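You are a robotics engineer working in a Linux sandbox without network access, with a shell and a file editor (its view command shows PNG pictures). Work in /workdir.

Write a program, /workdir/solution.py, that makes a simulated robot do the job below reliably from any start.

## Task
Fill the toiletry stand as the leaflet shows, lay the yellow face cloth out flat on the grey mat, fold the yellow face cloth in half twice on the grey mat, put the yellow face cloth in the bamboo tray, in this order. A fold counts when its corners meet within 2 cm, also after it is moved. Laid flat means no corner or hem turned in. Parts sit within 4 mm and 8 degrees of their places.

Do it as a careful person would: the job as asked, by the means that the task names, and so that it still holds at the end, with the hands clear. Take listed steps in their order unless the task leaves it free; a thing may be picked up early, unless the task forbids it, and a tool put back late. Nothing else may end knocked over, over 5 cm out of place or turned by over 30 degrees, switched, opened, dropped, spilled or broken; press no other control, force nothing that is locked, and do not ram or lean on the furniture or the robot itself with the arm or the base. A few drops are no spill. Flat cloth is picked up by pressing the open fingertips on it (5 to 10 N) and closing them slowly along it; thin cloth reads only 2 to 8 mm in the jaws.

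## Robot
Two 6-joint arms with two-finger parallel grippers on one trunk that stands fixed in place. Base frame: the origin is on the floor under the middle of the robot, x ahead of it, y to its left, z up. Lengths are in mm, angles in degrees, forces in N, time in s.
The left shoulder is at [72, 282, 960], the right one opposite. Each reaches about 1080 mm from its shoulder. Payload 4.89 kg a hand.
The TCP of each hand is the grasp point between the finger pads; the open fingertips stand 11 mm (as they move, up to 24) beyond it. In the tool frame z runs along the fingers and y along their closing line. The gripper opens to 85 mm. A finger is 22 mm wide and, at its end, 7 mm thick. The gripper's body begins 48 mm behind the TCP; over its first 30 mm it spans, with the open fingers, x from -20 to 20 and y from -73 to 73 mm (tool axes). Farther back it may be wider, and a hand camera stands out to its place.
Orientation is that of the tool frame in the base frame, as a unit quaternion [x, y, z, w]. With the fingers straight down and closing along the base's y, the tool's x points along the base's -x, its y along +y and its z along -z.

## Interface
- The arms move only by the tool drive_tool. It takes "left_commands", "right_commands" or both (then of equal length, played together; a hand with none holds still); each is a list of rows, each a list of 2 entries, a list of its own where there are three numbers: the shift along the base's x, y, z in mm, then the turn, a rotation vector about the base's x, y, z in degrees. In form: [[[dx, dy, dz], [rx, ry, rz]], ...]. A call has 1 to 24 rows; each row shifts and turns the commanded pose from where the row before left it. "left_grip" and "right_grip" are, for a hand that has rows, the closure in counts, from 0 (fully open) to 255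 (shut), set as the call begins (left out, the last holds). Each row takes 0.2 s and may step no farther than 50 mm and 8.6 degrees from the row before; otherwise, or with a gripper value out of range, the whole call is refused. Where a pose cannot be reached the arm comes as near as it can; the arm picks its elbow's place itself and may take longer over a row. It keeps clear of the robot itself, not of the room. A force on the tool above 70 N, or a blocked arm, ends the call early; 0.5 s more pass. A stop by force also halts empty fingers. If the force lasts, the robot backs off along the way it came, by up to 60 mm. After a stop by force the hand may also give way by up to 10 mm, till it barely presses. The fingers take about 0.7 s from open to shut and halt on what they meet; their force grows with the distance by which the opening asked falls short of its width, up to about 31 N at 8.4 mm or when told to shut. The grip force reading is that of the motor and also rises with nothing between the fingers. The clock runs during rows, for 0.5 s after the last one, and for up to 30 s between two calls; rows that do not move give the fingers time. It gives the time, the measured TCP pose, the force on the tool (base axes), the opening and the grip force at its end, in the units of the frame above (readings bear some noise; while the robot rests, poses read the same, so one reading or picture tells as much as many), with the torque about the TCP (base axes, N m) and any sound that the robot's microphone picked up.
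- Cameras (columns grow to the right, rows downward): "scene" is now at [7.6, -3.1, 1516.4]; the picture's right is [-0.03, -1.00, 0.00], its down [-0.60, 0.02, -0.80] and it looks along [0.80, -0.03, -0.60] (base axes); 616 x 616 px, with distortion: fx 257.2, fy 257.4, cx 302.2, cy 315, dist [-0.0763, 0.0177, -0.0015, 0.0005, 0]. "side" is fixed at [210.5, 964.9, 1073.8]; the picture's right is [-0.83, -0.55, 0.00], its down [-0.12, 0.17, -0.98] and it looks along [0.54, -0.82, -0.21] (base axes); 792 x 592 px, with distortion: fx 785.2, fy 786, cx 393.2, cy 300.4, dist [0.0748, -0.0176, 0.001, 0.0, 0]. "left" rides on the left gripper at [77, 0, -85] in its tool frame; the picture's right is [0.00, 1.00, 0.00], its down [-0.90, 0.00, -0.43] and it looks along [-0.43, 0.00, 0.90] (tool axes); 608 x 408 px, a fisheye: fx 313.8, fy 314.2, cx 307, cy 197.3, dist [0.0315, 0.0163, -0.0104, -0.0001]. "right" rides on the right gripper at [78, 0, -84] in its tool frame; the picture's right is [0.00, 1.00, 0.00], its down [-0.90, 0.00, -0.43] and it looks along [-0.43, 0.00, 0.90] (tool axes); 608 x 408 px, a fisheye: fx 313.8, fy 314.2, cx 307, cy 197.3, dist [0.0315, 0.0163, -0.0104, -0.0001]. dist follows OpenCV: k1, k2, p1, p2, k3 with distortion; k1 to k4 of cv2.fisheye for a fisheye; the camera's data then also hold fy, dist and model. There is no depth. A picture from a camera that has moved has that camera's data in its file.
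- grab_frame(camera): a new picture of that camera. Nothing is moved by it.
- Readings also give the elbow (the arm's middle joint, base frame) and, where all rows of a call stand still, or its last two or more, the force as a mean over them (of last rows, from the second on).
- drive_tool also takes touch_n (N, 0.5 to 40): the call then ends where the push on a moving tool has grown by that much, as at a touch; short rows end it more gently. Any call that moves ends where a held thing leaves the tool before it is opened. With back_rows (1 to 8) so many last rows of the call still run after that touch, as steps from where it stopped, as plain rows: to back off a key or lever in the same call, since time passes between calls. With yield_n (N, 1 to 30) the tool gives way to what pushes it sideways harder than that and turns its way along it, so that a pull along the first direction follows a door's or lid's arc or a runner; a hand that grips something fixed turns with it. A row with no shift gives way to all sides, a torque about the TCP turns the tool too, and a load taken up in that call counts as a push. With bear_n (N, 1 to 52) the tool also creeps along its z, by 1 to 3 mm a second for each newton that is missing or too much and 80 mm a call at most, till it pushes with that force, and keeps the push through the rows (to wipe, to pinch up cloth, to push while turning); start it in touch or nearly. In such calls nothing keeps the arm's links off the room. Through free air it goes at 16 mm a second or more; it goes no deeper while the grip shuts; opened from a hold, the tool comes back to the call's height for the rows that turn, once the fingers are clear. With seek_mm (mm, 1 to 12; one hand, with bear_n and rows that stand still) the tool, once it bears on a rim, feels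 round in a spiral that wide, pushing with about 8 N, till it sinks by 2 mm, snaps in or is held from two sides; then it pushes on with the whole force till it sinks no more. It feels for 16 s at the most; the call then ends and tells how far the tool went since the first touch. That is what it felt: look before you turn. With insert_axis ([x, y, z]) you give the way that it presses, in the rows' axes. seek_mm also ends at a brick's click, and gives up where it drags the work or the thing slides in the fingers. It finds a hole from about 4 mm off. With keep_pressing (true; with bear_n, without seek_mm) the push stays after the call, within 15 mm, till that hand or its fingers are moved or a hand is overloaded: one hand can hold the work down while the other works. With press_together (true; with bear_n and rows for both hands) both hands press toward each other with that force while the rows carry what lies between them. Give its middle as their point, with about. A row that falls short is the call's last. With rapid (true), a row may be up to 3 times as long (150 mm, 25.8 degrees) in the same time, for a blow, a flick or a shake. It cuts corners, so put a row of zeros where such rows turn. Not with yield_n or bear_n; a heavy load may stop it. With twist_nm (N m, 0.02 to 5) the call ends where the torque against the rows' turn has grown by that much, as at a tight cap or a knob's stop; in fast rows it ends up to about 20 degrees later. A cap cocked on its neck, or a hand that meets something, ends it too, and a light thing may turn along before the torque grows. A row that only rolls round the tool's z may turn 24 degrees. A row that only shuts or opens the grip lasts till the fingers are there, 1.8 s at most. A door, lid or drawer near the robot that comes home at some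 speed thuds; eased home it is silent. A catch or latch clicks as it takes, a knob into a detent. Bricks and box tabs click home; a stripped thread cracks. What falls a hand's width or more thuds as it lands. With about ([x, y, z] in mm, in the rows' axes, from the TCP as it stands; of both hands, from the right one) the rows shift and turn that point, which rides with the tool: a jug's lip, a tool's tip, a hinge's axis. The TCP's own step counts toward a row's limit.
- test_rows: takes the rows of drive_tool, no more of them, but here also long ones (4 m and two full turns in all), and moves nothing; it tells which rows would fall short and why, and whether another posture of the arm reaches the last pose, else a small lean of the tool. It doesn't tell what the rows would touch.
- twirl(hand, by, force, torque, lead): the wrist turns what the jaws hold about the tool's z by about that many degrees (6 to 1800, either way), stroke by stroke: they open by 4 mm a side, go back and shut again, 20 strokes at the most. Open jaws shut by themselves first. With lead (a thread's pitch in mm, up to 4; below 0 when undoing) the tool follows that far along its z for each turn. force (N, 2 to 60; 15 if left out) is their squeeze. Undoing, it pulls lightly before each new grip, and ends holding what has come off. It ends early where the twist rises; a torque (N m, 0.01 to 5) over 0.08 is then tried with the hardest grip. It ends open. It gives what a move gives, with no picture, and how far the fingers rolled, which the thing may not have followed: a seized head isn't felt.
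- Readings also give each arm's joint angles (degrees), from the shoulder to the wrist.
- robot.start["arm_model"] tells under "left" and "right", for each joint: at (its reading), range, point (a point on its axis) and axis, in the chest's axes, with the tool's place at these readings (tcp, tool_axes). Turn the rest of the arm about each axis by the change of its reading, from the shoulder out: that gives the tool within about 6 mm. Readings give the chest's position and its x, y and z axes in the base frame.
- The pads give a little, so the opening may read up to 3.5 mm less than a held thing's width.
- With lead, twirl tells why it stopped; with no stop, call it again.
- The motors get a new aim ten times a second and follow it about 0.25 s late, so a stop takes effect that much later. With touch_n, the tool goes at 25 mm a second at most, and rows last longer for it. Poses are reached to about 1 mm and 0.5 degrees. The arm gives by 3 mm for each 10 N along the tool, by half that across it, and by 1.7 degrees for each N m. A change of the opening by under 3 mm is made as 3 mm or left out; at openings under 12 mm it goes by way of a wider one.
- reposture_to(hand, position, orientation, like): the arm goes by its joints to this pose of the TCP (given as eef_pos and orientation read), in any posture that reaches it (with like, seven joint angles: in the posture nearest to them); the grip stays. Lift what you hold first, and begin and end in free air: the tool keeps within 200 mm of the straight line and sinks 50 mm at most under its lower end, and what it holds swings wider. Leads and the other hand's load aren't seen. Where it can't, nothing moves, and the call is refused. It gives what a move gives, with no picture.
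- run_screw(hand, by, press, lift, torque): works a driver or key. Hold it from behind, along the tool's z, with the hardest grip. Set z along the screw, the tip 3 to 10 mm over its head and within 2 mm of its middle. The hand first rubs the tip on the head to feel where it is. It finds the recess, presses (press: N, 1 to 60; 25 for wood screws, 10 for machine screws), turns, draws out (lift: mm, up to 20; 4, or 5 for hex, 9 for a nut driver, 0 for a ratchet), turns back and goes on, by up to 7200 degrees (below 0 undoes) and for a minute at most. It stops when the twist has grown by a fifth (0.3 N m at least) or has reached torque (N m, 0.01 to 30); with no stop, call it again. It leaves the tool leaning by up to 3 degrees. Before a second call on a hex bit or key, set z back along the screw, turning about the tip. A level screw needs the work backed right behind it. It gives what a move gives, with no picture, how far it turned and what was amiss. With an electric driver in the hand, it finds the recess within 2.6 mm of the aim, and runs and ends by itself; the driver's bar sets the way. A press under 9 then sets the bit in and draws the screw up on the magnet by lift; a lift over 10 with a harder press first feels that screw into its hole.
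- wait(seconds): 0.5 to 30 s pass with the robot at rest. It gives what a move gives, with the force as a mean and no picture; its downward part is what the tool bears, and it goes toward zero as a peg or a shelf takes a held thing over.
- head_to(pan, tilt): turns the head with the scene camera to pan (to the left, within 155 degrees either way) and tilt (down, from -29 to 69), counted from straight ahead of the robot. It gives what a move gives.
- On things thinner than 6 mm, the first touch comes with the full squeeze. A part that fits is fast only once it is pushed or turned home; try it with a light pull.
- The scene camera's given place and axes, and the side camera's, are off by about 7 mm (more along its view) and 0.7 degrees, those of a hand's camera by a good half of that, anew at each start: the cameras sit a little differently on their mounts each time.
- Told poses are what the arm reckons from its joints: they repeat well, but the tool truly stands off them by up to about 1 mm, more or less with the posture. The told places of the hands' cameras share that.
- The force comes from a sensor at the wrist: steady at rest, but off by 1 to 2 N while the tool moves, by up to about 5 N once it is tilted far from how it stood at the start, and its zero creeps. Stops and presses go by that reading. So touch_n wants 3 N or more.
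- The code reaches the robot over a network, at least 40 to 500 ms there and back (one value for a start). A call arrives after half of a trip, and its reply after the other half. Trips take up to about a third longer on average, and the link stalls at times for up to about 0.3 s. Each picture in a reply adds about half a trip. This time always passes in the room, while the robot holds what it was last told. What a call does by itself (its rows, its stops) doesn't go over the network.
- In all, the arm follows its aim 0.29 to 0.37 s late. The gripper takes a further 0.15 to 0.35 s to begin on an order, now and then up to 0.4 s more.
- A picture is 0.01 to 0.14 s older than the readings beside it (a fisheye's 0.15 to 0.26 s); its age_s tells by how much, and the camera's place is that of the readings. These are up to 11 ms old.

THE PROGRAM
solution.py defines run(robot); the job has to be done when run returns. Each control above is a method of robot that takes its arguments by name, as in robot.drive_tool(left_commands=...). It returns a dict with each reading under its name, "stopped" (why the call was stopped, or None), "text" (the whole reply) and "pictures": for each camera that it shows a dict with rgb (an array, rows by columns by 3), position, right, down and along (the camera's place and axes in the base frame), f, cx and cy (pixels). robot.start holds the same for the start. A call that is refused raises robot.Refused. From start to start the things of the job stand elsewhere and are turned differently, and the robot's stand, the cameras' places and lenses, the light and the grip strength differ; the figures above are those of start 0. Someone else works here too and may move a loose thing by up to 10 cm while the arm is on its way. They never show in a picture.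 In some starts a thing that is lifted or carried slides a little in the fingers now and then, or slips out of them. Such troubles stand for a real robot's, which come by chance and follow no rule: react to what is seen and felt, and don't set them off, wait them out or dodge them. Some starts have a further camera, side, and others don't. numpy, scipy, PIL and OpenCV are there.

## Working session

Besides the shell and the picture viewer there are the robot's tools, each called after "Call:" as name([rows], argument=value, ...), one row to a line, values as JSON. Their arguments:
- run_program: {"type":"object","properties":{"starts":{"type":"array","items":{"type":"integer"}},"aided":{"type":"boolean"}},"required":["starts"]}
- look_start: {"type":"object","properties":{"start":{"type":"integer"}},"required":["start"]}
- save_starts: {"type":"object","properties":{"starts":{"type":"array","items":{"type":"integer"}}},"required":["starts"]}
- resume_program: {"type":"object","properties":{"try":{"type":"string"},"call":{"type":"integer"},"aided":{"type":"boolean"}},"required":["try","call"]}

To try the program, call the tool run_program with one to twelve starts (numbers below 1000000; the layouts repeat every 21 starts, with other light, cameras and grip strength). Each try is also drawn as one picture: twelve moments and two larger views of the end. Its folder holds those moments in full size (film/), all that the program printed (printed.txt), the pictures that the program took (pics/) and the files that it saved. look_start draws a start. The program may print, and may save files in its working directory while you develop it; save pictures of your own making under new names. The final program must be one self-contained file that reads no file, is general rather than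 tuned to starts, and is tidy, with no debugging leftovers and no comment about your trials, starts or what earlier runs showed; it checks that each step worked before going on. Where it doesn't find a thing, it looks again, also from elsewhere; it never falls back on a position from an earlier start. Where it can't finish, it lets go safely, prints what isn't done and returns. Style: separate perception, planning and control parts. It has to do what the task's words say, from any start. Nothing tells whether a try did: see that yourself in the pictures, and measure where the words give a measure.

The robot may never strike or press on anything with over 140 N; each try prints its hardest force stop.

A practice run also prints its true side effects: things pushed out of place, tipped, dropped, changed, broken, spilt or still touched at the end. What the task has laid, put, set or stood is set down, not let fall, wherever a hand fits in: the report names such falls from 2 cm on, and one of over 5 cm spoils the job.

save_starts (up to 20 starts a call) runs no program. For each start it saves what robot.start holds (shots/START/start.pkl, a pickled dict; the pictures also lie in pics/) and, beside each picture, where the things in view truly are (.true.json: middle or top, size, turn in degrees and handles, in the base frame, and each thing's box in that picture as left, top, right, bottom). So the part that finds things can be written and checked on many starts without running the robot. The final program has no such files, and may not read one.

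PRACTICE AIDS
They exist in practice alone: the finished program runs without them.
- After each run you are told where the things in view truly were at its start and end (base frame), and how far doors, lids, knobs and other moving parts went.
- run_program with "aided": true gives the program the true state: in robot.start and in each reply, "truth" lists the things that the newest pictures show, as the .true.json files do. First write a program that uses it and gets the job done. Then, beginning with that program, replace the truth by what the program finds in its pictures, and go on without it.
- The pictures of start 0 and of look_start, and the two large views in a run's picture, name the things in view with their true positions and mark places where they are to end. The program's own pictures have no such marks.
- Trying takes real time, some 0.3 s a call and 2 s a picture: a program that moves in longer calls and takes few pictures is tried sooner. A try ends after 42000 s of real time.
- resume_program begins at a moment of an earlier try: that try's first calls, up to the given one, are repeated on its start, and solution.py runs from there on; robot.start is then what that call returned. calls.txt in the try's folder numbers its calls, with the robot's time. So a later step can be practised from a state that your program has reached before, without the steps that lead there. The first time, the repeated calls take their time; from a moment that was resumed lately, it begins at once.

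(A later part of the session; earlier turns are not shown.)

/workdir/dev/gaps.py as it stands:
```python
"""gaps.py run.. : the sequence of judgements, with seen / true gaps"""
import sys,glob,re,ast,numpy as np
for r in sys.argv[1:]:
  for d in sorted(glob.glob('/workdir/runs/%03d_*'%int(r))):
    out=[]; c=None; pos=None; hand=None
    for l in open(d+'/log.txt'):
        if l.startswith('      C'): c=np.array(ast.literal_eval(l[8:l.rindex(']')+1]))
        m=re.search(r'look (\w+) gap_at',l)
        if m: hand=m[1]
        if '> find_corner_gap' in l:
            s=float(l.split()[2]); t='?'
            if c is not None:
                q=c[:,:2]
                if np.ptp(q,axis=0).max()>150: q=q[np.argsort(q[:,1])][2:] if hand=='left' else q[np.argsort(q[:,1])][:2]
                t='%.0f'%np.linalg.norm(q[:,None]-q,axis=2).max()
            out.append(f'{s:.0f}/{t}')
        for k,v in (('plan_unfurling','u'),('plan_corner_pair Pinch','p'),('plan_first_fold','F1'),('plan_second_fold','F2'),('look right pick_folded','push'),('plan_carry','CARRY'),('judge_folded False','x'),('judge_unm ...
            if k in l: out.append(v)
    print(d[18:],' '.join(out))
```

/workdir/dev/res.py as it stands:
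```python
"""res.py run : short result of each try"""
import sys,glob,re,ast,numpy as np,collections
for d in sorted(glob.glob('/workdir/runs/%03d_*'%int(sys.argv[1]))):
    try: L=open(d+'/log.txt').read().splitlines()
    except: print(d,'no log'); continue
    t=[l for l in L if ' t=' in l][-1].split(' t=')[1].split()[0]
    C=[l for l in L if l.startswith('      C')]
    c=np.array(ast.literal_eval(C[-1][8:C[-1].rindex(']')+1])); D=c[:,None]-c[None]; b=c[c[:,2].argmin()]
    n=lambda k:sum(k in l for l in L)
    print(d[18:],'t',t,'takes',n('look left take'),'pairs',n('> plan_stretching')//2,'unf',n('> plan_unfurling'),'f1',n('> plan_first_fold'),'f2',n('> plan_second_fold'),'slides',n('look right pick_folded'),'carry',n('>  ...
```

Call:
run_program(starts=[51,59,63,65,67,68,69,70,71,73,74,76], aided=true)

```text
start 51: the program ran to its end; ended at 2589 s after 1042 calls; force stops 0; side effects: none; picture: runs/075_start51/film.png
truly, at the start (base frame, mm): toiletry stand middle [790.0, 154.0, 751.0], turned -95.0 degrees; footed soap dish middle [728.0, 443.0, 756.0], turned -119.0 degrees; shampoo bottle middle [641.0, 448.0, 782.0], turned -120.0 degrees; shower gel bottle middle [859.0, 279.0, 782.0], turned -11.0 degrees; lotion bottle middle [641.0, 253.0, 782.0], turned 53.0 degrees; tooth mug middle [933.0, 283.0, 777.0], turned -36.0 degrees; round guest soap middle [739.0, 309.0, 750.0], turned -74.0 degrees; yellow face cloth middle [1011.0, -400.0, 758.0], its own corners [[1074.0, -308.0, 743.0], [1048.0, -457.0, 744.0], [1012.0, -501.0, 743.0], [903.0, -314.0, 747.0]], 35% lying open; grey mat top [785.0, -100.0, 743.0], turned -90.0 degrees; bamboo tray top [699.0, -460.0, 746.0], turned -91.0 degrees; bamboo tray middle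 [699.0, -460.0, 753.0], turned -91.0 degrees
truly, at the end (base frame, mm): toiletry stand middle [790.0, 154.0, 751.0], turned -95.0 degrees; footed soap dish middle [676.0, 164.0, 762.0], turned -144.0 degrees; shampoo bottle middle [742.0, 158.0, 788.0], turned -144.0 degrees; shower gel bottle middle [795.0, 153.0, 788.0], turned -20.0 degrees; lotion bottle middle [849.0, 148.0, 788.0], turned 65.0 degrees; tooth mug middle [910.0, 144.0, 783.0], turned -46.0 degrees; round guest soap middle [676.0, 165.0, 782.0], turned -88.0 degrees; yellow face cloth middle [700.0, -456.0, 757.0], its own corners [[636.0, -516.0, 773.0], [634.0, -530.0, 761.0], [635.0, -527.0, 755.0], [631.0, -517.0, 751.0]], 27% lying open; grey mat top [785.0, -100.0, 743.0], turned -90.0 degrees; bamboo tray top [699.0, -460.0, 746.0], turned -91.0 degrees; bamboo tray middle [699.0, -460.0, 753.0], turned -91.0 degrees

start 59: the program ran to its end; ended at 686 s after 323 calls; force stops 0; side effects: none; picture: runs/075_start59/film.png
truly, at the start (base frame, mm): toiletry stand middle [813.0, 345.0, 751.0], turned -86.0 degrees; footed soap dish middle [761.0, 461.0, 756.0], turned -29.0 degrees; shampoo bottle middle [964.0, 541.0, 782.0], turned 26.0 degrees; shower gel bottle middle [642.0, 513.0, 782.0], turned 42.0 degrees; lotion bottle middle [874.0, 561.0, 782.0], turned -125.0 degrees; tooth mug middle [944.0, 459.0, 777.0], turned 31.0 degrees; round guest soap middle [700.0, 587.0, 750.0], turned 26.0 degrees; yellow face cloth middle [995.0, -182.0, 759.0], its own corners [[1064.0, -95.0, 743.0], [1036.0, -237.0, 743.0], [998.0, -285.0, 743.0], [892.0, -87.0, 748.0]], 35% lying open; grey mat top [785.0, 100.0, 743.0], turned -90.0 degrees; bamboo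 tray top [729.0, -253.0, 746.0], turned -89.0 degrees; bamboo tray middle [729.0, -253.0, 753.0], turned -89.0 degrees
truly, at the end (base frame, mm): toiletry stand middle [812.0, 346.0, 751.0], turned -86.0 degrees; footed soap dish middle [698.0, 339.0, 762.0], turned -40.0 degrees; shampoo bottle middle [764.0, 343.0, 788.0], turned 11.0 degrees; shower gel bottle middle [817.0, 347.0, 788.0], turned 27.0 degrees; lotion bottle middle [872.0, 350.0, 788.0], turned -140.0 degrees; tooth mug middle [933.0, 354.0, 783.0], turned 8.0 degrees; round guest soap middle [697.0, 340.0, 782.0], turned 6.0 degrees; yellow face cloth middle [726.0, -252.0, 758.0], its own corners [[662.0, -315.0, 768.0], [661.0, -328.0, 762.0], [665.0, -326.0, 755.0], [661.0, -314.0, 750.0]], 26% lying open; grey mat top [785.0, 100.0, 743.0], turned -90.0 degrees; bamboo tray top [729.0, -253.0, 746.0], turned -89.0 degrees

start 63: the program ran to its end; ended at 601 s after 285 calls; force stops 0; side effects: none; picture: runs/075_start63/film.png
truly, at the start (base frame, mm): toiletry stand middle [830.0, 246.0, 751.0], turned -95.0 degrees; footed soap dish middle [700.0, 412.0, 756.0], turned -83.0 degrees; shampoo bottle middle [920.0, 478.0, 782.0], turned 65.0 degrees; shower gel bottle middle [847.0, 354.0, 782.0], turned -103.0 degrees; lotion bottle middle [626.0, 459.0, 782.0], turned -79.0 degrees; tooth mug middle [962.0, 366.0, 777.0], turned 63.0 degrees; round guest soap middle [826.0, 516.0, 750.0], turned 36.0 degrees; yellow face cloth middle [991.0, -355.0, 758.0], its own corners [[1059.0, -271.0, 743.0], [1026.0, -414.0, 743.0], [986.0, -458.0, 743.0], [886.0, -264.0, 748.0]], 35% lying open; grey mat top [785.0, 0.0, 743.0], turned -90.0 degrees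; bamboo tray top [736.0, -317.0, 746.0], turned -89.0 degrees; bamboo tray middle [736.0, -317.0, 753.0], turned -89.0 degrees; leaflet middle [1117.0, 232.0, 873.0], turned -89.0 degrees
truly, at the end (base frame, mm): toiletry stand middle [830.0, 246.0, 751.0], turned -95.0 degrees; footed soap dish middle [714.0, 257.0, 762.0], turned -96.0 degrees; shampoo bottle middle [780.0, 251.0, 788.0], turned 48.0 degrees; shower gel bottle middle [834.0, 246.0, 788.0], turned -112.0 degrees; lotion bottle middle [889.0, 242.0, 788.0], turned -94.0 degrees; tooth mug middle [950.0, 236.0, 783.0], turned 55.0 degrees; round guest soap middle [716.0, 258.0, 782.0], turned 15.0 degrees; yellow face cloth middle [738.0, -318.0, 762.0], its own corners [[688.0, -393.0, 771.0], [665.0, -381.0, 771.0], [673.0, -389.0, 761.0], [685.0, -392.0, 766.0]], 28% lying open; grey mat top [785.0, 0.0, 743.0], turned -90.0 degrees; bamboo tray top [736.0, -317.0, 746.0], turned -89.0 degrees

start 65: the program ran to its end; ended at 589 s after 270 calls; force stops 0; side effects: none; picture: runs/075_start65/film.png
truly, at the start (base frame, mm): toiletry stand middle [785.0, 250.0, 751.0], turned -90.0 degrees; footed soap dish middle [639.0, 353.0, 756.0], turned -101.0 degrees; shampoo bottle middle [831.0, 325.0, 782.0], turned -151.0 degrees; shower gel bottle middle [943.0, 424.0, 782.0], turned 72.0 degrees; lotion bottle middle [854.0, 404.0, 782.0], turned -142.0 degrees; tooth mug middle [939.0, 341.0, 777.0], turned 2.0 degrees; round guest soap middle [683.0, 554.0, 750.0], turned 155.0 degrees; yellow face cloth middle [991.0, -328.0, 760.0], its own corners [[1052.0, -236.0, 743.0], [1046.0, -376.0, 743.0], [1014.0, -432.0, 743.0], [871.0, -253.0, 748.0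]], 36% lying open; grey mat top [785.0, 0.0, 743.0], turned -90.0 degrees; bamboo tray top [709.0, -328.0, 746.0], turned -90.0 degrees; bamboo tray middle [709.0, -328.0, 753.0], turned -90.0 degrees
truly, at the end (base frame, mm): toiletry stand middle [786.0, 250.0, 751.0], turned -90.0 degrees; footed soap dish middle [671.0, 250.0, 762.0], turned -110.0 degrees; shampoo bottle middle [736.0, 251.0, 788.0], turned -98.0 degrees; shower gel bottle middle [790.0, 251.0, 788.0], turned 59.0 degrees; lotion bottle middle [845.0, 251.0, 788.0], turned 163.0 degrees; tooth mug middle [907.0, 251.0, 783.0], turned 42.0 degrees; round guest soap middle [671.0, 249.0, 782.0], turned 126.0 degrees; yellow face cloth middle [706.0, -328.0, 758.0], its own corners [[643.0, -403.0, 755.0], [638.0, -400.0, 759.0], [640.0, -394.0, 771.0], [638.0, -386.0, 749.0]], 27% lying open; grey mat top [785.0, 0.0, 743.0], turned -90.0 degrees; bamboo tray top [709.0, -328.0, 746.0], turned -90.0 degrees; bamboo tray middle [709.0, -328.0, 753.0], turned -90.0 degrees

start 67: the program ran to its end; ended at 654 s after 271 calls; force stops 0; side effects: none; picture: runs/075_start67/film.png
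truly, at the start (base frame, mm): toiletry stand middle [808.0, 251.0, 751.0], turned -95.0 degrees; footed soap dish middle [869.0, 351.0, 756.0], turned 171.0 degrees; shampoo bottle middle [688.0, 528.0, 782.0], turned 43.0 degrees; shower gel bottle middle [725.0, 375.0, 782.0], turned -121.0 degrees; lotion bottle middle [899.0, 435.0, 782.0], turned -98.0 degrees; tooth mug middle [822.0, 510.0, 777.0], turned -132.0 degrees; round guest soap middle [655.0, 433.0, 750.0], turned -22.0 degrees; yellow face cloth middle [1021.0, -300.0, 757.0], its own corners [[1083.0, -207.0, 743.0], [1063.0, -355.0, 743.0], [1021.0, -406.0, 743.0], [907.0, -212.0, 748.0]], 37% lying open; grey mat top [785.0, 0.0, 743.0], turned -90.0 degrees; bamboo tray top [720.0, -321.0, 746.0], turned -81.0 degrees; bamboo tray middle [720.0, -321.0, 753.0], turned -81.0 degrees
truly, at the end (base frame, mm): toiletry stand middle [809.0, 251.0, 751.0], turned -95.0 degrees; footed soap dish middle [694.0, 261.0, 762.0], turned 162.0 degrees; shampoo bottle middle [760.0, 255.0, 788.0], turned 21.0 degrees; shower gel bottle middle [813.0, 250.0, 788.0], turned -130.0 degrees; lotion bottle middle [868.0, 245.0, 788.0], turned -112.0 degrees; tooth mug middle [930.0, 239.0, 783.0], turned -151.0 degrees; round guest soap middle [695.0, 262.0, 782.0], turned -37.0 degrees; yellow face cloth middle [721.0, -320.0, 758.0], its own corners [[666.0, -392.0, 774.0], [662.0, -402.0, 759.0], [667.0, -403.0, 754.0], [660.0, -385.0, 749.0]], 27% lying open; grey mat top [785.0, 0.0, 743.0], turned -90.0 degrees; bamboo tray top [720.0, -321.0, 746.0], turned -81.0 degrees; bamboo tray middle [720.0, -321.0, 753.0], turned -81.0 degrees

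start 68: the program ran to its end; ended at 1178 s after 508 calls; force stops 0; side effects: none; picture: runs/075_start68/film.png
truly, at the start (base frame, mm): toiletry stand middle [798.0, 211.0, 751.0], turned -89.0 degrees; footed soap dish middle [642.0, 312.0, 756.0], turned -130.0 degrees; shampoo bottle middle [808.0, 333.0, 782.0], turned 121.0 degrees; shower gel bottle middle [888.0, 358.0, 782.0], turned -159.0 degrees; lotion bottle middle [759.0, 449.0, 782.0], turned -153.0 degrees; tooth mug middle [738.0, 301.0, 777.0], turned -23.0 degrees; round guest soap middle [690.0, 407.0, 750.0], turned -71.0 degrees; yellow face cloth middle [1001.0, -354.0, 757.0], its own corners [[1084.0, -278.0, 743.0], [1029.0, -418.0, 743.0], [979.0, -457.0, 743.0], [920.0, -240.0, 747.0]], 36% lying open; grey mat top [785.0, -50.0, 743.0], turned -90.0 degrees; bamboo tray top [724.0, -410.0, 746.0], turned -85.0 degrees; bamboo tray middle [724.0, -410.0, 753.0], turned -85.0 degrees
truly, at the end (base frame, mm): toiletry stand middle [798.0, 211.0, 751.0], turned -89.0 degrees; footed soap dish middle [682.0, 210.0, 762.0], turned -155.0 degrees; shampoo bottle middle [749.0, 210.0, 788.0], turned 111.0 degrees; shower gel bottle middle [803.0, 211.0, 788.0], turned -31.0 degrees; lotion bottle middle [857.0, 211.0, 788.0], turned -171.0 degrees; tooth mug middle [920.0, 212.0, 783.0], turned -12.0 degrees; round guest soap middle [684.0, 208.0, 782.0], turned -94.0 degrees; yellow face cloth middle [723.0, -413.0, 758.0], its own corners [[662.0, -489.0, 755.0], [660.0, -479.0, 749.0], [654.0, -475.0, 767.0], [658.0, -490.0, 763.0]], 28% lying open; grey mat top [785.0, -50.0, 743.0], turned -90.0 degrees; bamboo tray top [724.0, -410.0, 746.0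], turned -85.0 degrees; bamboo tray middle [724.0, -410.0, 753.0], turned -85.0 degrees

start 69: the program ran to its end; ended at 1052 s after 395 calls; force stops 0; side effects: none; picture: runs/075_start69/film.png
truly, at the start (base frame, mm): toiletry stand middle [782.0, 245.0, 751.0], turned -91.0 degrees; footed soap dish middle [877.0, 377.0, 756.0], turned 0.0 degrees; shampoo bottle middle [887.0, 547.0, 782.0], turned 13.0 degrees; shower gel bottle middle [980.0, 262.0, 782.0], turned 54.0 degrees; lotion bottle middle [711.0, 334.0, 782.0], turned -162.0 degrees; tooth mug middle [802.0, 368.0, 777.0], turned -6.0 degrees; round guest soap middle [814.0, 521.0, 750.0], turned -1.0 degrees; yellow face cloth middle [984.0, -329.0, 760.0], its own corners [[1045.0, -236.0, 743.0], [1036.0, -377.0, 743.0], [1005.0, -432.0, 743.0], [865.0, -254.0, 748.0]], 36% lying open; grey mat top [785.0, 0.0, 743.0], turned -90.0 degrees; bamboo tray top [712.0, -332.0, 746.0], turned -93.0 degrees; bamboo tray middle [712.0, -332.0, 753.0], turned -93.0 degrees
truly, at the end (base frame, mm): toiletry stand middle [782.0, 245.0, 751.0], turned -91.0 degrees; footed soap dish middle [667.0, 247.0, 762.0], turned -13.0 degrees; shampoo bottle middle [732.0, 246.0, 788.0], turned -10.0 degrees; shower gel bottle middle [786.0, 246.0, 788.0], turned 50.0 degrees; lotion bottle middle [841.0, 245.0, 788.0], turned -168.0 degrees; tooth mug middle [903.0, 244.0, 783.0], turned -14.0 degrees; round guest soap middle [667.0, 246.0, 782.0], turned -26.0 degrees; yellow face cloth middle [710.0, -324.0, 758.0], its own corners [[640.0, -383.0, 769.0], [647.0, -395.0, 760.0], [641.0, -392.0, 754.0], [643.0, -388.0, 749.0]], 26% lying open; grey mat top [785.0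, 0.0, 743.0], turned -90.0 degrees; bamboo tray top [712.0, -332.0, 746.0], turned -93.0 degrees; bamboo tray middle [712.0, -332.0, 753.0], turned -93.0 degrees

start 70: the program ran to its end; ended at 961 s after 377 calls; force stops 0; side effects: none; picture: runs/075_start70/film.png
truly, at the start (base frame, mm): toiletry stand middle [804.0, 232.0, 751.0], turned -90.0 degrees; footed soap dish middle [676.0, 327.0, 756.0], turned -68.0 degrees; shampoo bottle middle [663.0, 450.0, 782.0], turned -62.0 degrees; shower gel bottle middle [952.0, 510.0, 782.0], turned 21.0 degrees; lotion bottle middle [804.0, 389.0, 782.0], turned 113.0 degrees; tooth mug middle [955.0, 428.0, 777.0], turned -175.0 degrees; round guest soap middle [980.0, 315.0, 750.0], turned 171.0 degrees; yellow face cloth middle [974.0, -349.0, 759.0], its own corners [[1036.0, -261.0, 743.0], [1017.0, -404.0, 743.0], [976.0, -454.0, 743.0], [857.0, -269.0, 748.0]], 35% lying open; grey mat top [785.0, 0.0, 743.0], turned -90.0 degrees; bamboo tray top [713.0, -356.0, 746.0], turned -87.0 degrees; bamboo tray middle [713.0, -356.0, 753.0], turned -87.0 degrees
truly, at the end (base frame, mm): toiletry stand middle [805.0, 232.0, 751.0], turned -90.0 degrees; footed soap dish middle [690.0, 234.0, 762.0], turned -46.0 degrees; shampoo bottle middle [756.0, 234.0, 788.0], turned -81.0 degrees; shower gel bottle middle [809.0, 233.0, 788.0], turned 1.0 degrees; lotion bottle middle [864.0, 232.0, 788.0], turned 102.0 degrees; tooth mug middle [926.0, 233.0, 783.0], turned -178.0 degrees; round guest soap middle [689.0, 234.0, 782.0], turned 131.0 degrees; yellow face cloth middle [716.0, -353.0, 761.0], its own corners [[656.0, -428.0, 759.0], [652.0, -416.0, 762.0], [653.0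, -426.0, 749.0], [667.0, -428.0, 758.0]], 26% lying open; grey mat top [785.0, 0.0, 743.0], turned -90.0 degrees; bamboo tray top [713.0, -356.0, 746.0], turned -87.0 degrees; bamboo tray middle [713.0, -356.0, 753.0], turned -87.0 degrees

start 71: the program ran to its end; ended at 1000 s after 410 calls; force stops 0; side effects: none; picture: runs/075_start71/film.png
truly, at the start (base frame, mm): toiletry stand middle [794.0, 245.0, 751.0], turned -86.0 degrees; footed soap dish middle [729.0, 392.0, 756.0], turned -69.0 degrees; shampoo bottle middle [836.0, 382.0, 782.0], turned -71.0 degrees; shower gel bottle middle [783.0, 554.0, 782.0], turned 116.0 degrees; lotion bottle middle [964.0, 499.0, 782.0], turned -131.0 degrees; tooth mug middle [931.0, 383.0, 777.0], turned 141.0 degrees; round guest soap middle [721.0, 489.0, 750.0], turned 74.0 degrees; yellow face cloth middle [1015.0, -328.0, 759.0], its own corners [[1077.0, -239.0, 743.0], [1065.0, -377.0, 743.0], [1033.0, -432.0, 743.0], [897.0, -248.0, 748.0]], 36% lying open; grey mat top [785.0, 0.0, 743.0], turned -90.0 degrees; bamboo tray top [715.0, -334.0, 746.0], turned -88.0 degrees; bamboo tray middle [715.0, -334.0, 753.0], turned -88.0 degrees
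truly, at the end (base frame, mm): toiletry stand middle [794.0, 245.0, 751.0], turned -86.0 degrees; footed soap dish middle [680.0, 239.0, 762.0], turned -84.0 degrees; shampoo bottle middle [745.0, 243.0, 788.0], turned -83.0 degrees; shower gel bottle middle [800.0, 246.0, 788.0], turned 93.0 degrees; lotion bottle middle [854.0, 248.0, 788.0], turned -147.0 degrees; tooth mug middle [915.0, 253.0, 783.0], turned 133.0 degrees; round guest soap middle [680.0, 239.0, 782.0], turned 52.0 degrees; yellow face cloth middle [711.0, -335.0, 758.0], its own corners [[643.0, -407.0, 760.0], [643.0, -393.0, 769.0], [643.0, -401.0, 749.0], [645.0, -404.0, 754.0]], 26% lying open; grey mat top [785.0, 0.0, 743.0], turned -90.0 degrees; bamboo tray top [715.0, -334.0, 746.0], turned -88.0 degrees; bamboo tray middle [715.0, -334.0, 753.0], turned -88.0 degrees

start 73: the program ran to its end; ended at 604 s after 300 calls; force stops 0; side effects: none; picture: runs/075_start73/film.png
truly, at the start (base frame, mm): toiletry stand middle [834.0, 301.0, 751.0], turned -88.0 degrees; footed soap dish middle [617.0, 399.0, 756.0], turned 17.0 degrees; shampoo bottle middle [825.0, 409.0, 782.0], turned 129.0 degrees; shower gel bottle middle [736.0, 623.0, 782.0], turned 5.0 degrees; lotion bottle middle [884.0, 529.0, 782.0], turned -26.0 degrees; tooth mug middle [942.0, 435.0, 777.0], turned -64.0 degrees; round guest soap middle [640.0, 488.0, 750.0], turned -126.0 degrees; yellow face cloth middle [1009.0, -288.0, 760.0], its own corners [[1074.0, -199.0, 743.0], [1060.0, -339.0, 743.0], [1027.0, -392.0, 743.0], [892.0, -208.0, 748.0]], 35% lying open; grey mat top [785.0, 50.0, 743.0], turned -90.0 degrees; bamboo tray top [715.0, -251.0, 746.0], turned -94.0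 degrees; bamboo tray middle [715.0, -251.0, 753.0], turned -94.0 degrees
truly, at the end (base frame, mm): toiletry stand middle [834.0, 301.0, 751.0], turned -88.0 degrees; footed soap dish middle [718.0, 297.0, 762.0], turned 6.0 degrees; shampoo bottle middle [786.0, 300.0, 788.0], turned 124.0 degrees; shower gel bottle middle [839.0, 302.0, 788.0], turned -22.0 degrees; lotion bottle middle [893.0, 304.0, 788.0], turned -45.0 degrees; tooth mug middle [955.0, 305.0, 783.0], turned -73.0 degrees; round guest soap middle [719.0, 298.0, 782.0], turned -145.0 degrees; yellow face cloth middle [712.0, -248.0, 758.0], its own corners [[644.0, -305.0, 771.0], [642.0, -318.0, 760.0], [642.0, -314.0, 754.0], [638.0, -306.0, 751.0]], 27% lying open; grey mat top [785.0, 50.0, 743.0], turned -90.0 degrees; bamboo tray top [715.0, -251.0, 746.0], turned -94.0 degrees

start 74: the program ran to its end; ended at 480 s after 233 calls; force stops 0; side effects: none; picture: runs/075_start74/film.png
truly, at the start (base frame, mm): toiletry stand middle [841.0, 236.0, 751.0], turned -91.0 degrees; footed soap dish middle [823.0, 554.0, 756.0], turned -127.0 degrees; shampoo bottle middle [978.0, 445.0, 782.0], turned 73.0 degrees; shower gel bottle middle [631.0, 359.0, 782.0], turned -128.0 degrees; lotion bottle middle [802.0, 311.0, 782.0], turned 77.0 degrees; tooth mug middle [793.0, 409.0, 777.0], turned -134.0 degrees; round guest soap middle [945.0, 363.0, 750.0], turned -151.0 degrees; yellow face cloth middle [983.0, -288.0, 760.0], its own corners [[1027.0, -189.0, 743.0], [1036.0, -332.0, 743.0], [1013.0, -389.0, 743.0], [862.0, -219.0, 747.0]], 34% lying open; grey mat top [785.0, 0.0, 743.0], turned -90.0 degrees; bamboo tray top [711.0, -346.0, 746.0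], turned -99.0 degrees; bamboo tray middle [711.0, -346.0, 753.0], turned -99.0 degrees
truly, at the end (base frame, mm):

start 76: the program ran to its end; ended at 719 s after 302 calls; force stops 0; side effects: none; picture: runs/075_start76/film.png
truly, at the start (base frame, mm): toiletry stand middle [792.0, 290.0, 751.0], turned -90.0 degrees; footed soap dish middle [688.0, 591.0, 756.0], turned 78.0 degrees; shampoo bottle middle [865.0, 470.0, 782.0], turned 87.0 degrees; shower gel bottle middle [760.0, 409.0, 782.0], turned 111.0 degrees; lotion bottle middle [802.0, 493.0, 782.0], turned -149.0 degrees; tooth mug middle [835.0, 572.0, 777.0], turned -87.0 degrees; round guest soap middle [947.0, 445.0, 750.0], turned 18.0 degrees; yellow face cloth middle [988.0, -304.0, 759.0], its own corners [[1043.0, -212.0, 743.0], [1039.0, -354.0, 743.0], [1006.0, -409.0, 743.0], [867.0, -231.0, 748.0]], 36% lying open; grey mat top [785.0, 50.0, 743.0], turned -90.0 degrees; bamboo tray top [715.0, -256.0, 746.0], turned -88.0 degrees; bamboo tray middle [715.0, -256.0, 753.0], turned -88.0 degrees
truly, at the end (base frame, mm): toiletry stand middle [792.0, 290.0, 751.0], turned -90.0 degrees; footed soap dish middle [677.0, 291.0, 762.0], turned 51.0 degrees; shampoo bottle middle [743.0, 290.0, 788.0], turned 73.0 degrees; shower gel bottle middle [797.0, 291.0, 788.0], turned 102.0 degrees; lotion bottle middle [850.0, 290.0, 788.0], turned -164.0 degrees; tooth mug middle [913.0, 291.0, 783.0], turned -106.0 degrees; round guest soap middle [677.0, 290.0, 782.0], turned 3.0 degrees; yellow face cloth middle [713.0, -256.0, 758.0], its own corners [[651.0, -320.0, 774.0], [648.0, -332.0, 760.0], [652.0, -333.0, 754.0], [646.0, -319.0, 749.0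]], 27% lying open; grey mat top [785.0, 50.0, 743.0], turned -90.0 degrees; bamboo tray top [715.0, -257.0, 746.0], turned -88.0 degrees
```

```bash
cd /workdir/dev; python3 res.py 75 | cut -c1-190; python3 gaps.py 75 | cut -c1-330; python3 stages.py 75 | tail -4; tail -45 ../runs/075_start74/log.txt | cut -c1-260
```

```text
start51 t 2589 takes 6 pairs 27 unf 11 f1 7 f2 4 slides 4 carry 4 xy 14 3d 23 [[4, -10, 4], [3, -13, 10], [5, 1, 22]] ['Done: the stand is filled, and the folded cloth lies in the tray.']
start59 t 686 takes 6 pairs 4 unf 1 f1 2 f2 1 slides 1 carry 1 xy 14 3d 18 [[4, -12, 5], [0, -14, 12], [1, -1, 18]] ['Done: the stand is filled, and the folded cloth lies in the tray.']
start63 t 601 takes 6 pairs 3 unf 1 f1 1 f2 1 slides 1 carry 1 xy 26 3d 26 [[12, -3, 5], [-8, 8, 10], [15, -4, 10]] ['Done: the stand is filled, and the folded cloth lies in the tray.']
start65 t 589 takes 6 pairs 2 unf 1 f1 1 f2 1 slides 1 carry 1 xy 18 3d 23 [[5, -17, 6], [0, -14, 10], [2, -8, 22]] ['Done: the stand is filled, and the folded cloth lies in the tray.']
start67 t 654 takes 6 pairs 2 unf 1 f1 1 f2 1 slides 1 carry 1 xy 19 3d 27 [[7, -18, 5], [2, -17, 10], [6, -7, 25]] ['Done: the stand is filled, and the folded cloth lies in the tray.']
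start68 t 1178 takes 9 pairs 6 unf 4 f1 2 f2 2 slides 6 carry 1 xy 16 3d 20 [[2, -10, 6], [-2, -11, 14], [-6, 4, 18]] ['Done: the stand is filled, and the folded cloth lies in the tray.']
start69 t 1052 takes 6 pairs 8 unf 1 f1 3 f2 1 slides 2 carry 1 xy 14 3d 21 [[-2, -4, 5], [4, -7, 11], [-3, 5, 20]] ['Done: the stand is filled, and the folded cloth lies in the tray.']
start70 t 961 takes 7 pairs 7 unf 2 f1 2 f2 1 slides 1 carry 1 xy 19 3d 20 [[14, -2, 9], [3, -2, 10], [-1, 10, 13]] ['Done: the stand is filled, and the folded cloth lies in the tray.']
start71 t 1000 takes 6 pairs 5 unf 3 f1 2 f2 2 slides 2 carry 2 xy 14 3d 22 [[2, -3, 5], [0, -6, 11], [0, 8, 20]] ['Done: the stand is filled, and the folded cloth lies in the tray.']
start73 t 604 takes 8 pairs 2 unf 1 f1 1 f2 1 slides 1 carry 1 xy 13 3d 21 [[4, -8, 3], [4, -12, 9], [6, 1, 20]] ['Done: the stand is filled, and the folded cloth lies in the tray.']
start74 t 480 takes 7 pairs 0 unf 0 f1 0 f2 0 slides 0 carry 0 xy 227 3d 227 [[9, -143, 0], [-14, -200, 0], [-165, -30, 4]] ['Stopped: the soap dish does not get into the stand. Not done: fi
start76 t 719 takes 7 pairs 2 unf 1 f1 1 f2 1 slides 1 carry 1 xy 15 3d 26 [[6, -14, 5], [2, -13, 11], [5, -1, 25]] ['Done: the stand is filled, and the folded cloth lies in the tray.']
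start51 u p p F1 28/28 p p u p F1 11/10 11/8 F2 12/13 push CARRY 22/22 u u p F1 10/9 4/4 F2 15/13 push CARRY 19/17 u u u p p p u p p F1 3/43 26/26 p p p u p p F1 6/11 23/22 p p F1 17/18 12/14 F2 10/18 push CARRY 26/26 u p u p F1 17/16 5/9 F2 13/13 push CARRY 15/14
start59 u p p F1 p p F1 9/9 5/4 F2 11/10 push CARRY 13/14
start63 u p p F1 18/19 13/13 F2 16/21 push CARRY 15/26
start65 u p F1 17/15 4/11 F2 7/11 push CARRY 11/18
start67 u p F1 17/17 15/13 F2 11/13 push CARRY 11/19
start68 u p F1 15/13 8/8 F2 4/8 push push push push push x u u u p p F1 11/9 6/5 F2 8/11 push CARRY 15/16
start69 u p F1 p p p F1 20/20 p p p F1 6/9 5/2 F2 7/12 push push CARRY 12/14
start70 u p F1 p p u p p F1 7/5 16/16 F2 5/18 push CARRY 13/19
start71 u p F1 13/12 3/5 F2 14/13 push CARRY 21/17 u u p F1 11/8 3/1 F2 14/12 push CARRY 16/14
start73 u p F1 11/9 4/6 F2 12/12 push CARRY 14/13
start74 
start76 u p p F1 15/14 5/9 F2 10/11 push CARRY 14/15
half 23 mean [[-3.6, -9.3, 10.1], [5.0, -4.9, 7.1]] sd [[12.8, 4.6, 4.2], [7.8, 4.9, 2.5]]
fold2 16 mean [[3.8, -4.8, 5.5], [1.8, -8.3, 10.9], [1.8, 1.7, 20.5]] sd [[4.7, 4.9, 0.7], [6.0, 2.9, 1.7], [2.8, 4.0, 4.0]]
push 21 mean [[2.2, -6.0, 7.3], [-3.6, -7.8, 11.5], [-6.5, 2.5, 24.0]] sd [[4.2, 4.7, 3.4], [7.5, 4.2, 5.2], [5.9, 4.9, 6.5]]
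tray 15 mean [[4.9, -7.6, 5.2], [2.5, -9.5, 10.5], [-0.3, 4.2, 19.5]] sd [[4.0, 7.0, 1.3], [5.0, 4.9, 1.2], [4.7, 7.1, 6.1]]
      T footed soap dish [735.0, 40.0, 765.0] tilt 168
[204] let_go t=410 L[737.9  38.  769.7] y-37 l[-2  2] F[0 0 1] w72.4 g0
      T footed soap dish [733.0, 41.0, 759.0] tilt 180
[205] let_go t=412 L[737.8  38.1 909.7] y-37 l[-2  1] F[0 0 0] w72.4 g0
[206] inspect t=414 L[734.9  41.3 892.9] y-29 l[0 0] F[0 0 1] w85.0 g0
[207] look left inspect
   > plan_righting (Pose([735.2  40.3 762.4] y-62 l[  9. -18.]), 80, Pose([738.   35.7 783.3] y-62 l[-1.  1.])) (0.5s)
[208] stand_up t=418 L[735.2  40.  822.4] y-62 l[  9 -18] F[-1 -2  0] w80.5 g0
[209] stand_up t=422 L[735.4  39.8 762.5] y-62 l[  9 -18] F[ 0 -2  0] w80.5 g0 touch_n=6
[210] stand_up t=424 L[735.3  40.2 765.4] y-62 l[  9 -18] F[-1 -2  5] w57.0 g24
[211] stand_up t=426 L[737.9  35.7 815. ] y-62 l[0 1] F[ 0  0 -1] w57.0 g24
      T footed soap dish [736.0, 39.0, 810.0] tilt 159
[212] stand_up t=430 L[737.9  36.  772.7] y-62 l[0 1] F[0 0 0] w57.0 g24 touch_n=4 STOP row 16 (left hand): touch
      T footed soap dish [736.0, 40.0, 768.0] tilt 161
[213] let_go t=431 L[738.1  36.  773.1] y-62 l[-1  1] F[0 0 0] w72.4 g0
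[214] let_go t=434 L[737.9  35.9 909.6] y-62 l[-1  1] F[0 0 0] w72.8 g0
[215] inspect t=437 L[735.7  40.7 892.8] y-30 l[0 0] F[0 0 0] w85.0 g0
[216] look left inspect
   > plan_righting (Pose([736.2  43.1 761.5] y-41 l[ 8. -7.]), 80, Pose([738.3  38.3 784.3] y-41 l[-2.  2.]))
[217] stand_up t=440 L[736.1  43.3 821.7] y-40 l[ 8 -6] F[0 0 0] w80.5 g0
[218] stand_up t=443 L[736.2  43.1 761.8] y-41 l[ 8 -7] F[-1 -1  0] w80.5 g0 touch_n=6
[219] stand_up t=446 L[736.1  43.3 764.4] y-41 l[ 8 -6] F[-2  2  6] w58.1 g24
      T footed soap dish [734.0, 45.0, 760.0] tilt 180
[220] stand_up t=448 L[738.5  38.3 816.3] y-41 l[-2  2] F[ 0  1 -1] w58.1 g23
      T footed soap dish [736.0, 40.0, 812.0] tilt 168
[221] stand_up t=452 L[738.6  38.1 770.2] y-41 l[-2  2] F[0 0 0] w58.1 g24 touch_n=4
      T footed soap dish [736.0, 40.0, 766.0] tilt 167
[222] let_go t=453 L[738.6  38.1 770.2] y-41 l[-2  2] F[0 0 1] w72.4 g0
      T footed soap dish [734.0, 42.0, 759.0] tilt 180
[223] let_go t=455 L[737.7  38.4 909.9] y-41 l[-2  2] F[0 0 0] w72.4 g0
[224] inspect t=458 L[735.8  40.8 892.9] y-29 l[0 0] F[0 0 1] w85.0 g0
[225] look left inspect
   > plan_righting (Pose([736.9  41.1 762.4] y-16 l[19. -6.]), 80, Pose([742.1  39.  783. ] y-16 l[-4.  1.]))
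[226] stand_up t=461 L[736.5  40.9 822. ] y-16 l[19 -6] F[-1 -1  0] w80.5 g0
[227] stand_up t=464 L[736.8  41.  762.3] y-16 l[19 -6] F[-1  0  0] w80.5 g0 touch_n=6
[228] stand_up t=466 L[736.8  41.4 765.4] y-16 l[19 -6] F[-3  0  6] w57.7 g23
[229] stand_up t=469 L[742.1  38.6 815.1] y-16 l[-4  1] F[0 0 0] w57.7 g24
      T footed soap dish [737.0, 40.0, 811.0] tilt 156
[230] stand_up t=473 L[742.3  38.8 773.1] y-16 l[-4  1] F[1 0 0] w57.0 g24 touch_n=4 STOP row 16 (left hand): touch
      T footed soap dish [737.0, 40.0, 769.0] tilt 161
[231] let_go t=474 L[742.3  38.8 773.6] y-16 l[-4  1] F[1 0 0] w72.8 g0
[232] let_go t=476 L[742.5  38.7 909.9] y-16 l[-4  1] F[1 0 0] w72.8 g0
Stopped: the soap dish does not get into the stand. Not done: fill the toiletry stand; lay the cloth flat, fold it twice and put it in the tray.
[233] withdraw t=480 L[ 499.8  480.4 1099.2] y0 l[0 0] F[0 0 0] w85.0 g0 R[ 500.1 -479.7 1100.1] y0 l[0 0] F[0 0 0] w85.0 g0
END
```

```bash
cd /workdir/dev; tac ../runs/075_start63/log.txt | awk '{print} /plan_second_fold/{exit}' | tac | grep -vE 'find_top_edge|plan_close_look|locate_tray' | cut -c1-200
```

```text
   > plan_second_fold (Pinch({left:Pose([719.3 130.  775.8] y-0 l[-0. -9.])}, 50, (38.70, 27.30, 16), [-0.  -7.3  0. ]), {left:(Pose([719.3  91.4 795. ] y-0 l[-0. -6.]), Pose([719.3  79.6 835.1] y-0 l
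[243] stand_aside t=502 R[ 584.6 -429.  1041.7] y0 l[0 0] F[ 0 -1  0] w85.3 g0
[244] pinch t=505 L[719.6 130.1 821.2] y-0 l[ 0 -9] F[0 0 1] w50.0 g0
[245] look left pinch
   > judge_unmoved True
[246] pinch t=508 L[719.4 130.1 776.3] y-0 l[ 0 -9] F[0 0 1] w50.0 g0 touch_n=7.0
[247] pinch t=510 L[719.6 130.1 771.9] y-0 l[ 0 -9] F[0 0 1] w50.0 g0 bear_n=7.0
[248] pinch t=511 L[719.8 129.6 767.5] y0 l[ 0 -9] F[-1  1  7] w50.3 g1 bear_n=7.0
[249] pinch t=513 L[719.3 122.7 768.5] y-0 l[ 0 -8] F[-1  4  8] w39.4 g2 bear_n=7.0
      C [[683, 131, 753], [667, 141, 746], [669, -145, 746], [681, -150, 751]] 0.51 768
[250] pinch t=514 L[719.6 114.5 769.3] y-0 l[ 0 -9] F[0 2 6] w26.9 g1 bear_n=7.0
      C [[685, 122, 769], [675, 137, 758], [669, -145, 746], [681, -150, 751]] 0.5 773
[251] pinch t=516 L[719.7 107.4 770.6] y-0 l[ 0 -9] F[0 3 7] w16.3 g4 bear_n=7.0
      C [[691, 113, 776], [682, 133, 764], [669, -145, 746], [681, -150, 751]] 0.49 778
[252] pinch t=517 L[720.  106.9 770.7] y-0 l[ 0 -9] F[0 0 8] w8.8 g20
      C [[691, 116, 779], [680, 131, 750], [669, -145, 746], [681, -150, 751]] 0.48 779
[253] pinch t=518 L[719.8 106.9 781.3] y-0 l[ 0 -9] F[0 0 0] w8.2 g18
      C [[689, 113, 789], [677, 127, 764], [669, -145, 746], [681, -150, 751]] 0.48 789
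[254] lead t=524 L[ 717.8 -118.5  784.3] y-0 l[ 4 27] F[0 0 1] w7.5 g18
      C [[686, -129, 789], [681, -87, 780], [670, -145, 746], [681, -148, 751]] 0.27 812
[255] release t=525 L[ 717.8 -118.4  784.3] y-0 l[ 4 27] F[0 0 0] w29.6 g0
      C [[684, -135, 785], [668, -130, 786], [669, -145, 746], [681, -148, 751]] 0.27 795
[256] release t=527 L[ 713.5 -145.4  904.3] y-0 l[10 22] F[0 0 0] w29.6 g0
      C [[685, -150, 759], [666, -141, 761], [669, -145, 746], [681, -149, 752]] 0.27 790
[257] locate_cloth t=530 L[ 674.4   10.4 1117.1] y0 l[6 0] F[0 0 0] w85.3 g0 R[ 584.8 -429.3 1042.3] y0 l[0 0] F[0 0 0] w85.3 g0
[258] look left locate_cloth
   > find_cloth Cloth([149.  143.4] b8.5 w6.1 whole=True [[811, -5], [659, 2], [668, -145], [815, -144]])
   > judge_folded True
[259] gap_at t=534 L[ 584.6  431.2 1042.3] y-0 l[0 0] F[0 0 0] w85.3 g0 R[ 709.9 -100.   818. ] y47 l[-7 -8] F[ 0 -1  0] w85.3 g0
[260] look right gap_at
   > find_cloth Cloth([115.2 121. ] b8.3 w30.0 whole=False [[814, -10], [704, -19], [667, -148], [782, -113]])
   > find_corner_gap 16.09
   > plan_push (Pose([833.5 -70.3 759.3] y2 l[22.  1.]), Pose([814.5 -70.8 759.3] y2 l[22.  1.]), Pose([789.8 -73.4 759.3] y-10 l[22. -4.]), Pose([762.1 -75.4 759.3] y-21 l[20. -8.]), Pose([731.6 -76.
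   > plan_edge_grip None
[261] push t=539 R[833.  -70.5 801.7] y2 l[22  0] F[-1  0  1] w85.3 g0
[262] push t=542 R[833.  -70.3 760.2] y1 l[22  1] F[-1  0  1] w85.3 g0 touch_n=4
[263] push t=547 R[698.6 -76.9 759.1] y-44 l[ 16 -15] F[-1 -2  2] w85.3 g0
      C [[549, -58, 749], [541, -38, 751], [545, -43, 731], [549, -53, 738]] 0.27 792
[264] push t=548 R[707.2 -84.4 822.4] y-44 l[ 16 -15] F[-2 -1  1] w85.3 g0
   > find_tray Rect([ 736.3 -316.8], 0.82, [195. 195.], 765.10)
[267] pick_folded t=555 L[ 584.5  430.9 1042.4] y-0 l[0 0] F[0 0 0] w85.3 g0 R[648.6 -26.9 975.6] y-0 l[0 0] F[0 0 0] w85.3 g0
[268] look right pick_folded
   > find_cloth Cloth([146.6 140.5] b6.6 w7.0 whole=True [[738, -26], [626, 72], [541, -40], [650, -134]])
   > judge_folded True
   > plan_edge_grip Pose([560.2 -33.9 759.6] y-86 l[60.  4.])
[269] grip_at_edge t=561 R[491.3 -38.8 750.1] y-86 l[60  4] F[-1  1  4] w85.3 g0
[270] grip_at_edge t=565 R[570.1 -34.6 749.8] y-85 l[60  5] F[-2  0  4] w85.3 g0 touch_n=6
[271] grip_at_edge t=566 R[570.  -34.6 749.8] y-85 l[60  5] F[-2  0  4] w58.5 g0
      C [[549, -58, 750], [541, -38, 751], [548, -43, 733], [550, -53, 738]] 0.27 790
[272] grip_at_edge t=568 R[559.9 -33.6 759.5] y-85 l[60  5] F[-1  0  3] w58.5 g0
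      C [[549, -58, 750], [541, -38, 752], [545, -43, 739], [549, -53, 740]] 0.27 790
[273] grip_at_edge t=570 R[559.7 -33.6 761.3] y-86 l[60  4] F[0 1 5] w10.9 g18
      C [[554, -55, 767], [543, -34, 772], [555, -43, 760], [553, -53, 763]] 0.27 787
   > plan_carry ({right:(Pose([563.2 -33.7 792.6] y-86 l[60.  4.]), Pose([585.1 -32.  843.6] y-86 l[60.  4.]), Pose([636.  -28.2 911.6] y-86 l[60.  4.]), Pose([653.9 -26.9 978.6] y-86 l[60.  4.]))}, {
[274] lead t=574 R[654.  -27.2 977.8] y-86 l[60  4] F[-1  0  2] w10.5 g18
      C [[648, -49, 983], [637, -28, 988], [649, -37, 977], [647, -47, 979]] 0.16 988
[275] lead t=579 R[ 755.7 -286.   903.1] y-44 l[42 43] F[1 4 2] w9.9 g18
      C [[765, -307, 908], [743, -296, 914], [759, -297, 902], [764, -306, 904]] 0.17 914
[276] lead t=583 R[ 682.2 -360.9  787.2] y-44 l[28 29] F[1 3 3] w10.5 g18
      C [[694, -380, 795], [673, -368, 803], [685, -372, 789], [692, -380, 791]] 0.26 803
[277] take_to_tray t=584 R[ 682.2 -360.8  785.9] y-44 l[28 29] F[1 3 2] w36.4 g0
      C [[690, -389, 783], [667, -377, 790], [679, -380, 781], [686, -388, 779]] 0.27 790
[278] take_to_tray t=587 R[ 658.9 -384.1  904.6] y-44 l[28 29] F[1 3 0] w36.4 g0
      C [[688, -393, 771], [665, -381, 771], [673, -389, 761], [685, -392, 766]] 0.28 781
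   > find_tray Rect([ 736.  -316.8], 0.79, [195. 195.], 765.10)
[281] take_to_tray t=593 L[ 584.8  430.8 1042.2] y-0 l[0 0] F[0 0 0] w85.3 g0 R[ 685.9 -317.1  950.4] y0 l[0 0] F[0 0 1] w84.7 g0
[282] look right take_to_tray
   > find_cloth Cloth([150.6 146.6] b10.3 w7.9 whole=True [[813, -242], [660, -248], [669, -396], [817, -387]])
   > judge_folded True
[283] gap_at t=597 L[ 584.8  430.8 1042.2] y0 l[0 0] F[0 0 1] w85.3 g0 R[ 709.9 -349.6  817.9] y48 l[-7 -7] F[ 0 -1  0] w84.7 g0
[284] look right gap_at
   > find_cloth Cloth([125.3 107.4] b9.9 w31.2 whole=False [[807, -254], [689, -280], [664, -390], [790, -355]])
   > find_corner_gap 14.68
Done: the stand is filled, and the folded cloth lies in the tray.
[285] withdraw t=601 L[ 500.2  479.9 1099.3] y-0 l[0 0] F[0 0 0] w85.3 g0 R[ 499.8 -479.6 1099.5] y0 l[0 0] F[0 0 0] w84.7 g0
END
```

```bash
cd /workdir; ls; ls runs | tail -15; wc -l dev/src/*; cat runs/075_start74/printed.txt | head -60
```

```text
dev
pics
runs
shots
solution.py
start0
summ.py
074_start39
074_start40
074_start50
075_start51
075_start59
075_start63
075_start65
075_start67
075_start68
075_start69
075_start70
075_start71
075_start73
075_start74
075_start76
   213 dev/src/10_base.py
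   105 dev/src/15_things.py
   278 dev/src/20_view.py
   232 dev/src/22_parts.py
   128 dev/src/24_cloth.py
    50 dev/src/26_judge.py
   149 dev/src/30_plan_parts.py
   255 dev/src/32_plan_cloth.py
    94 dev/src/40_control.py
    55 dev/src/50_job.py
   193 dev/src/52_stand.py
   272 dev/src/54_cloth.py
    29 dev/src/60_run.py
  2053 total
```

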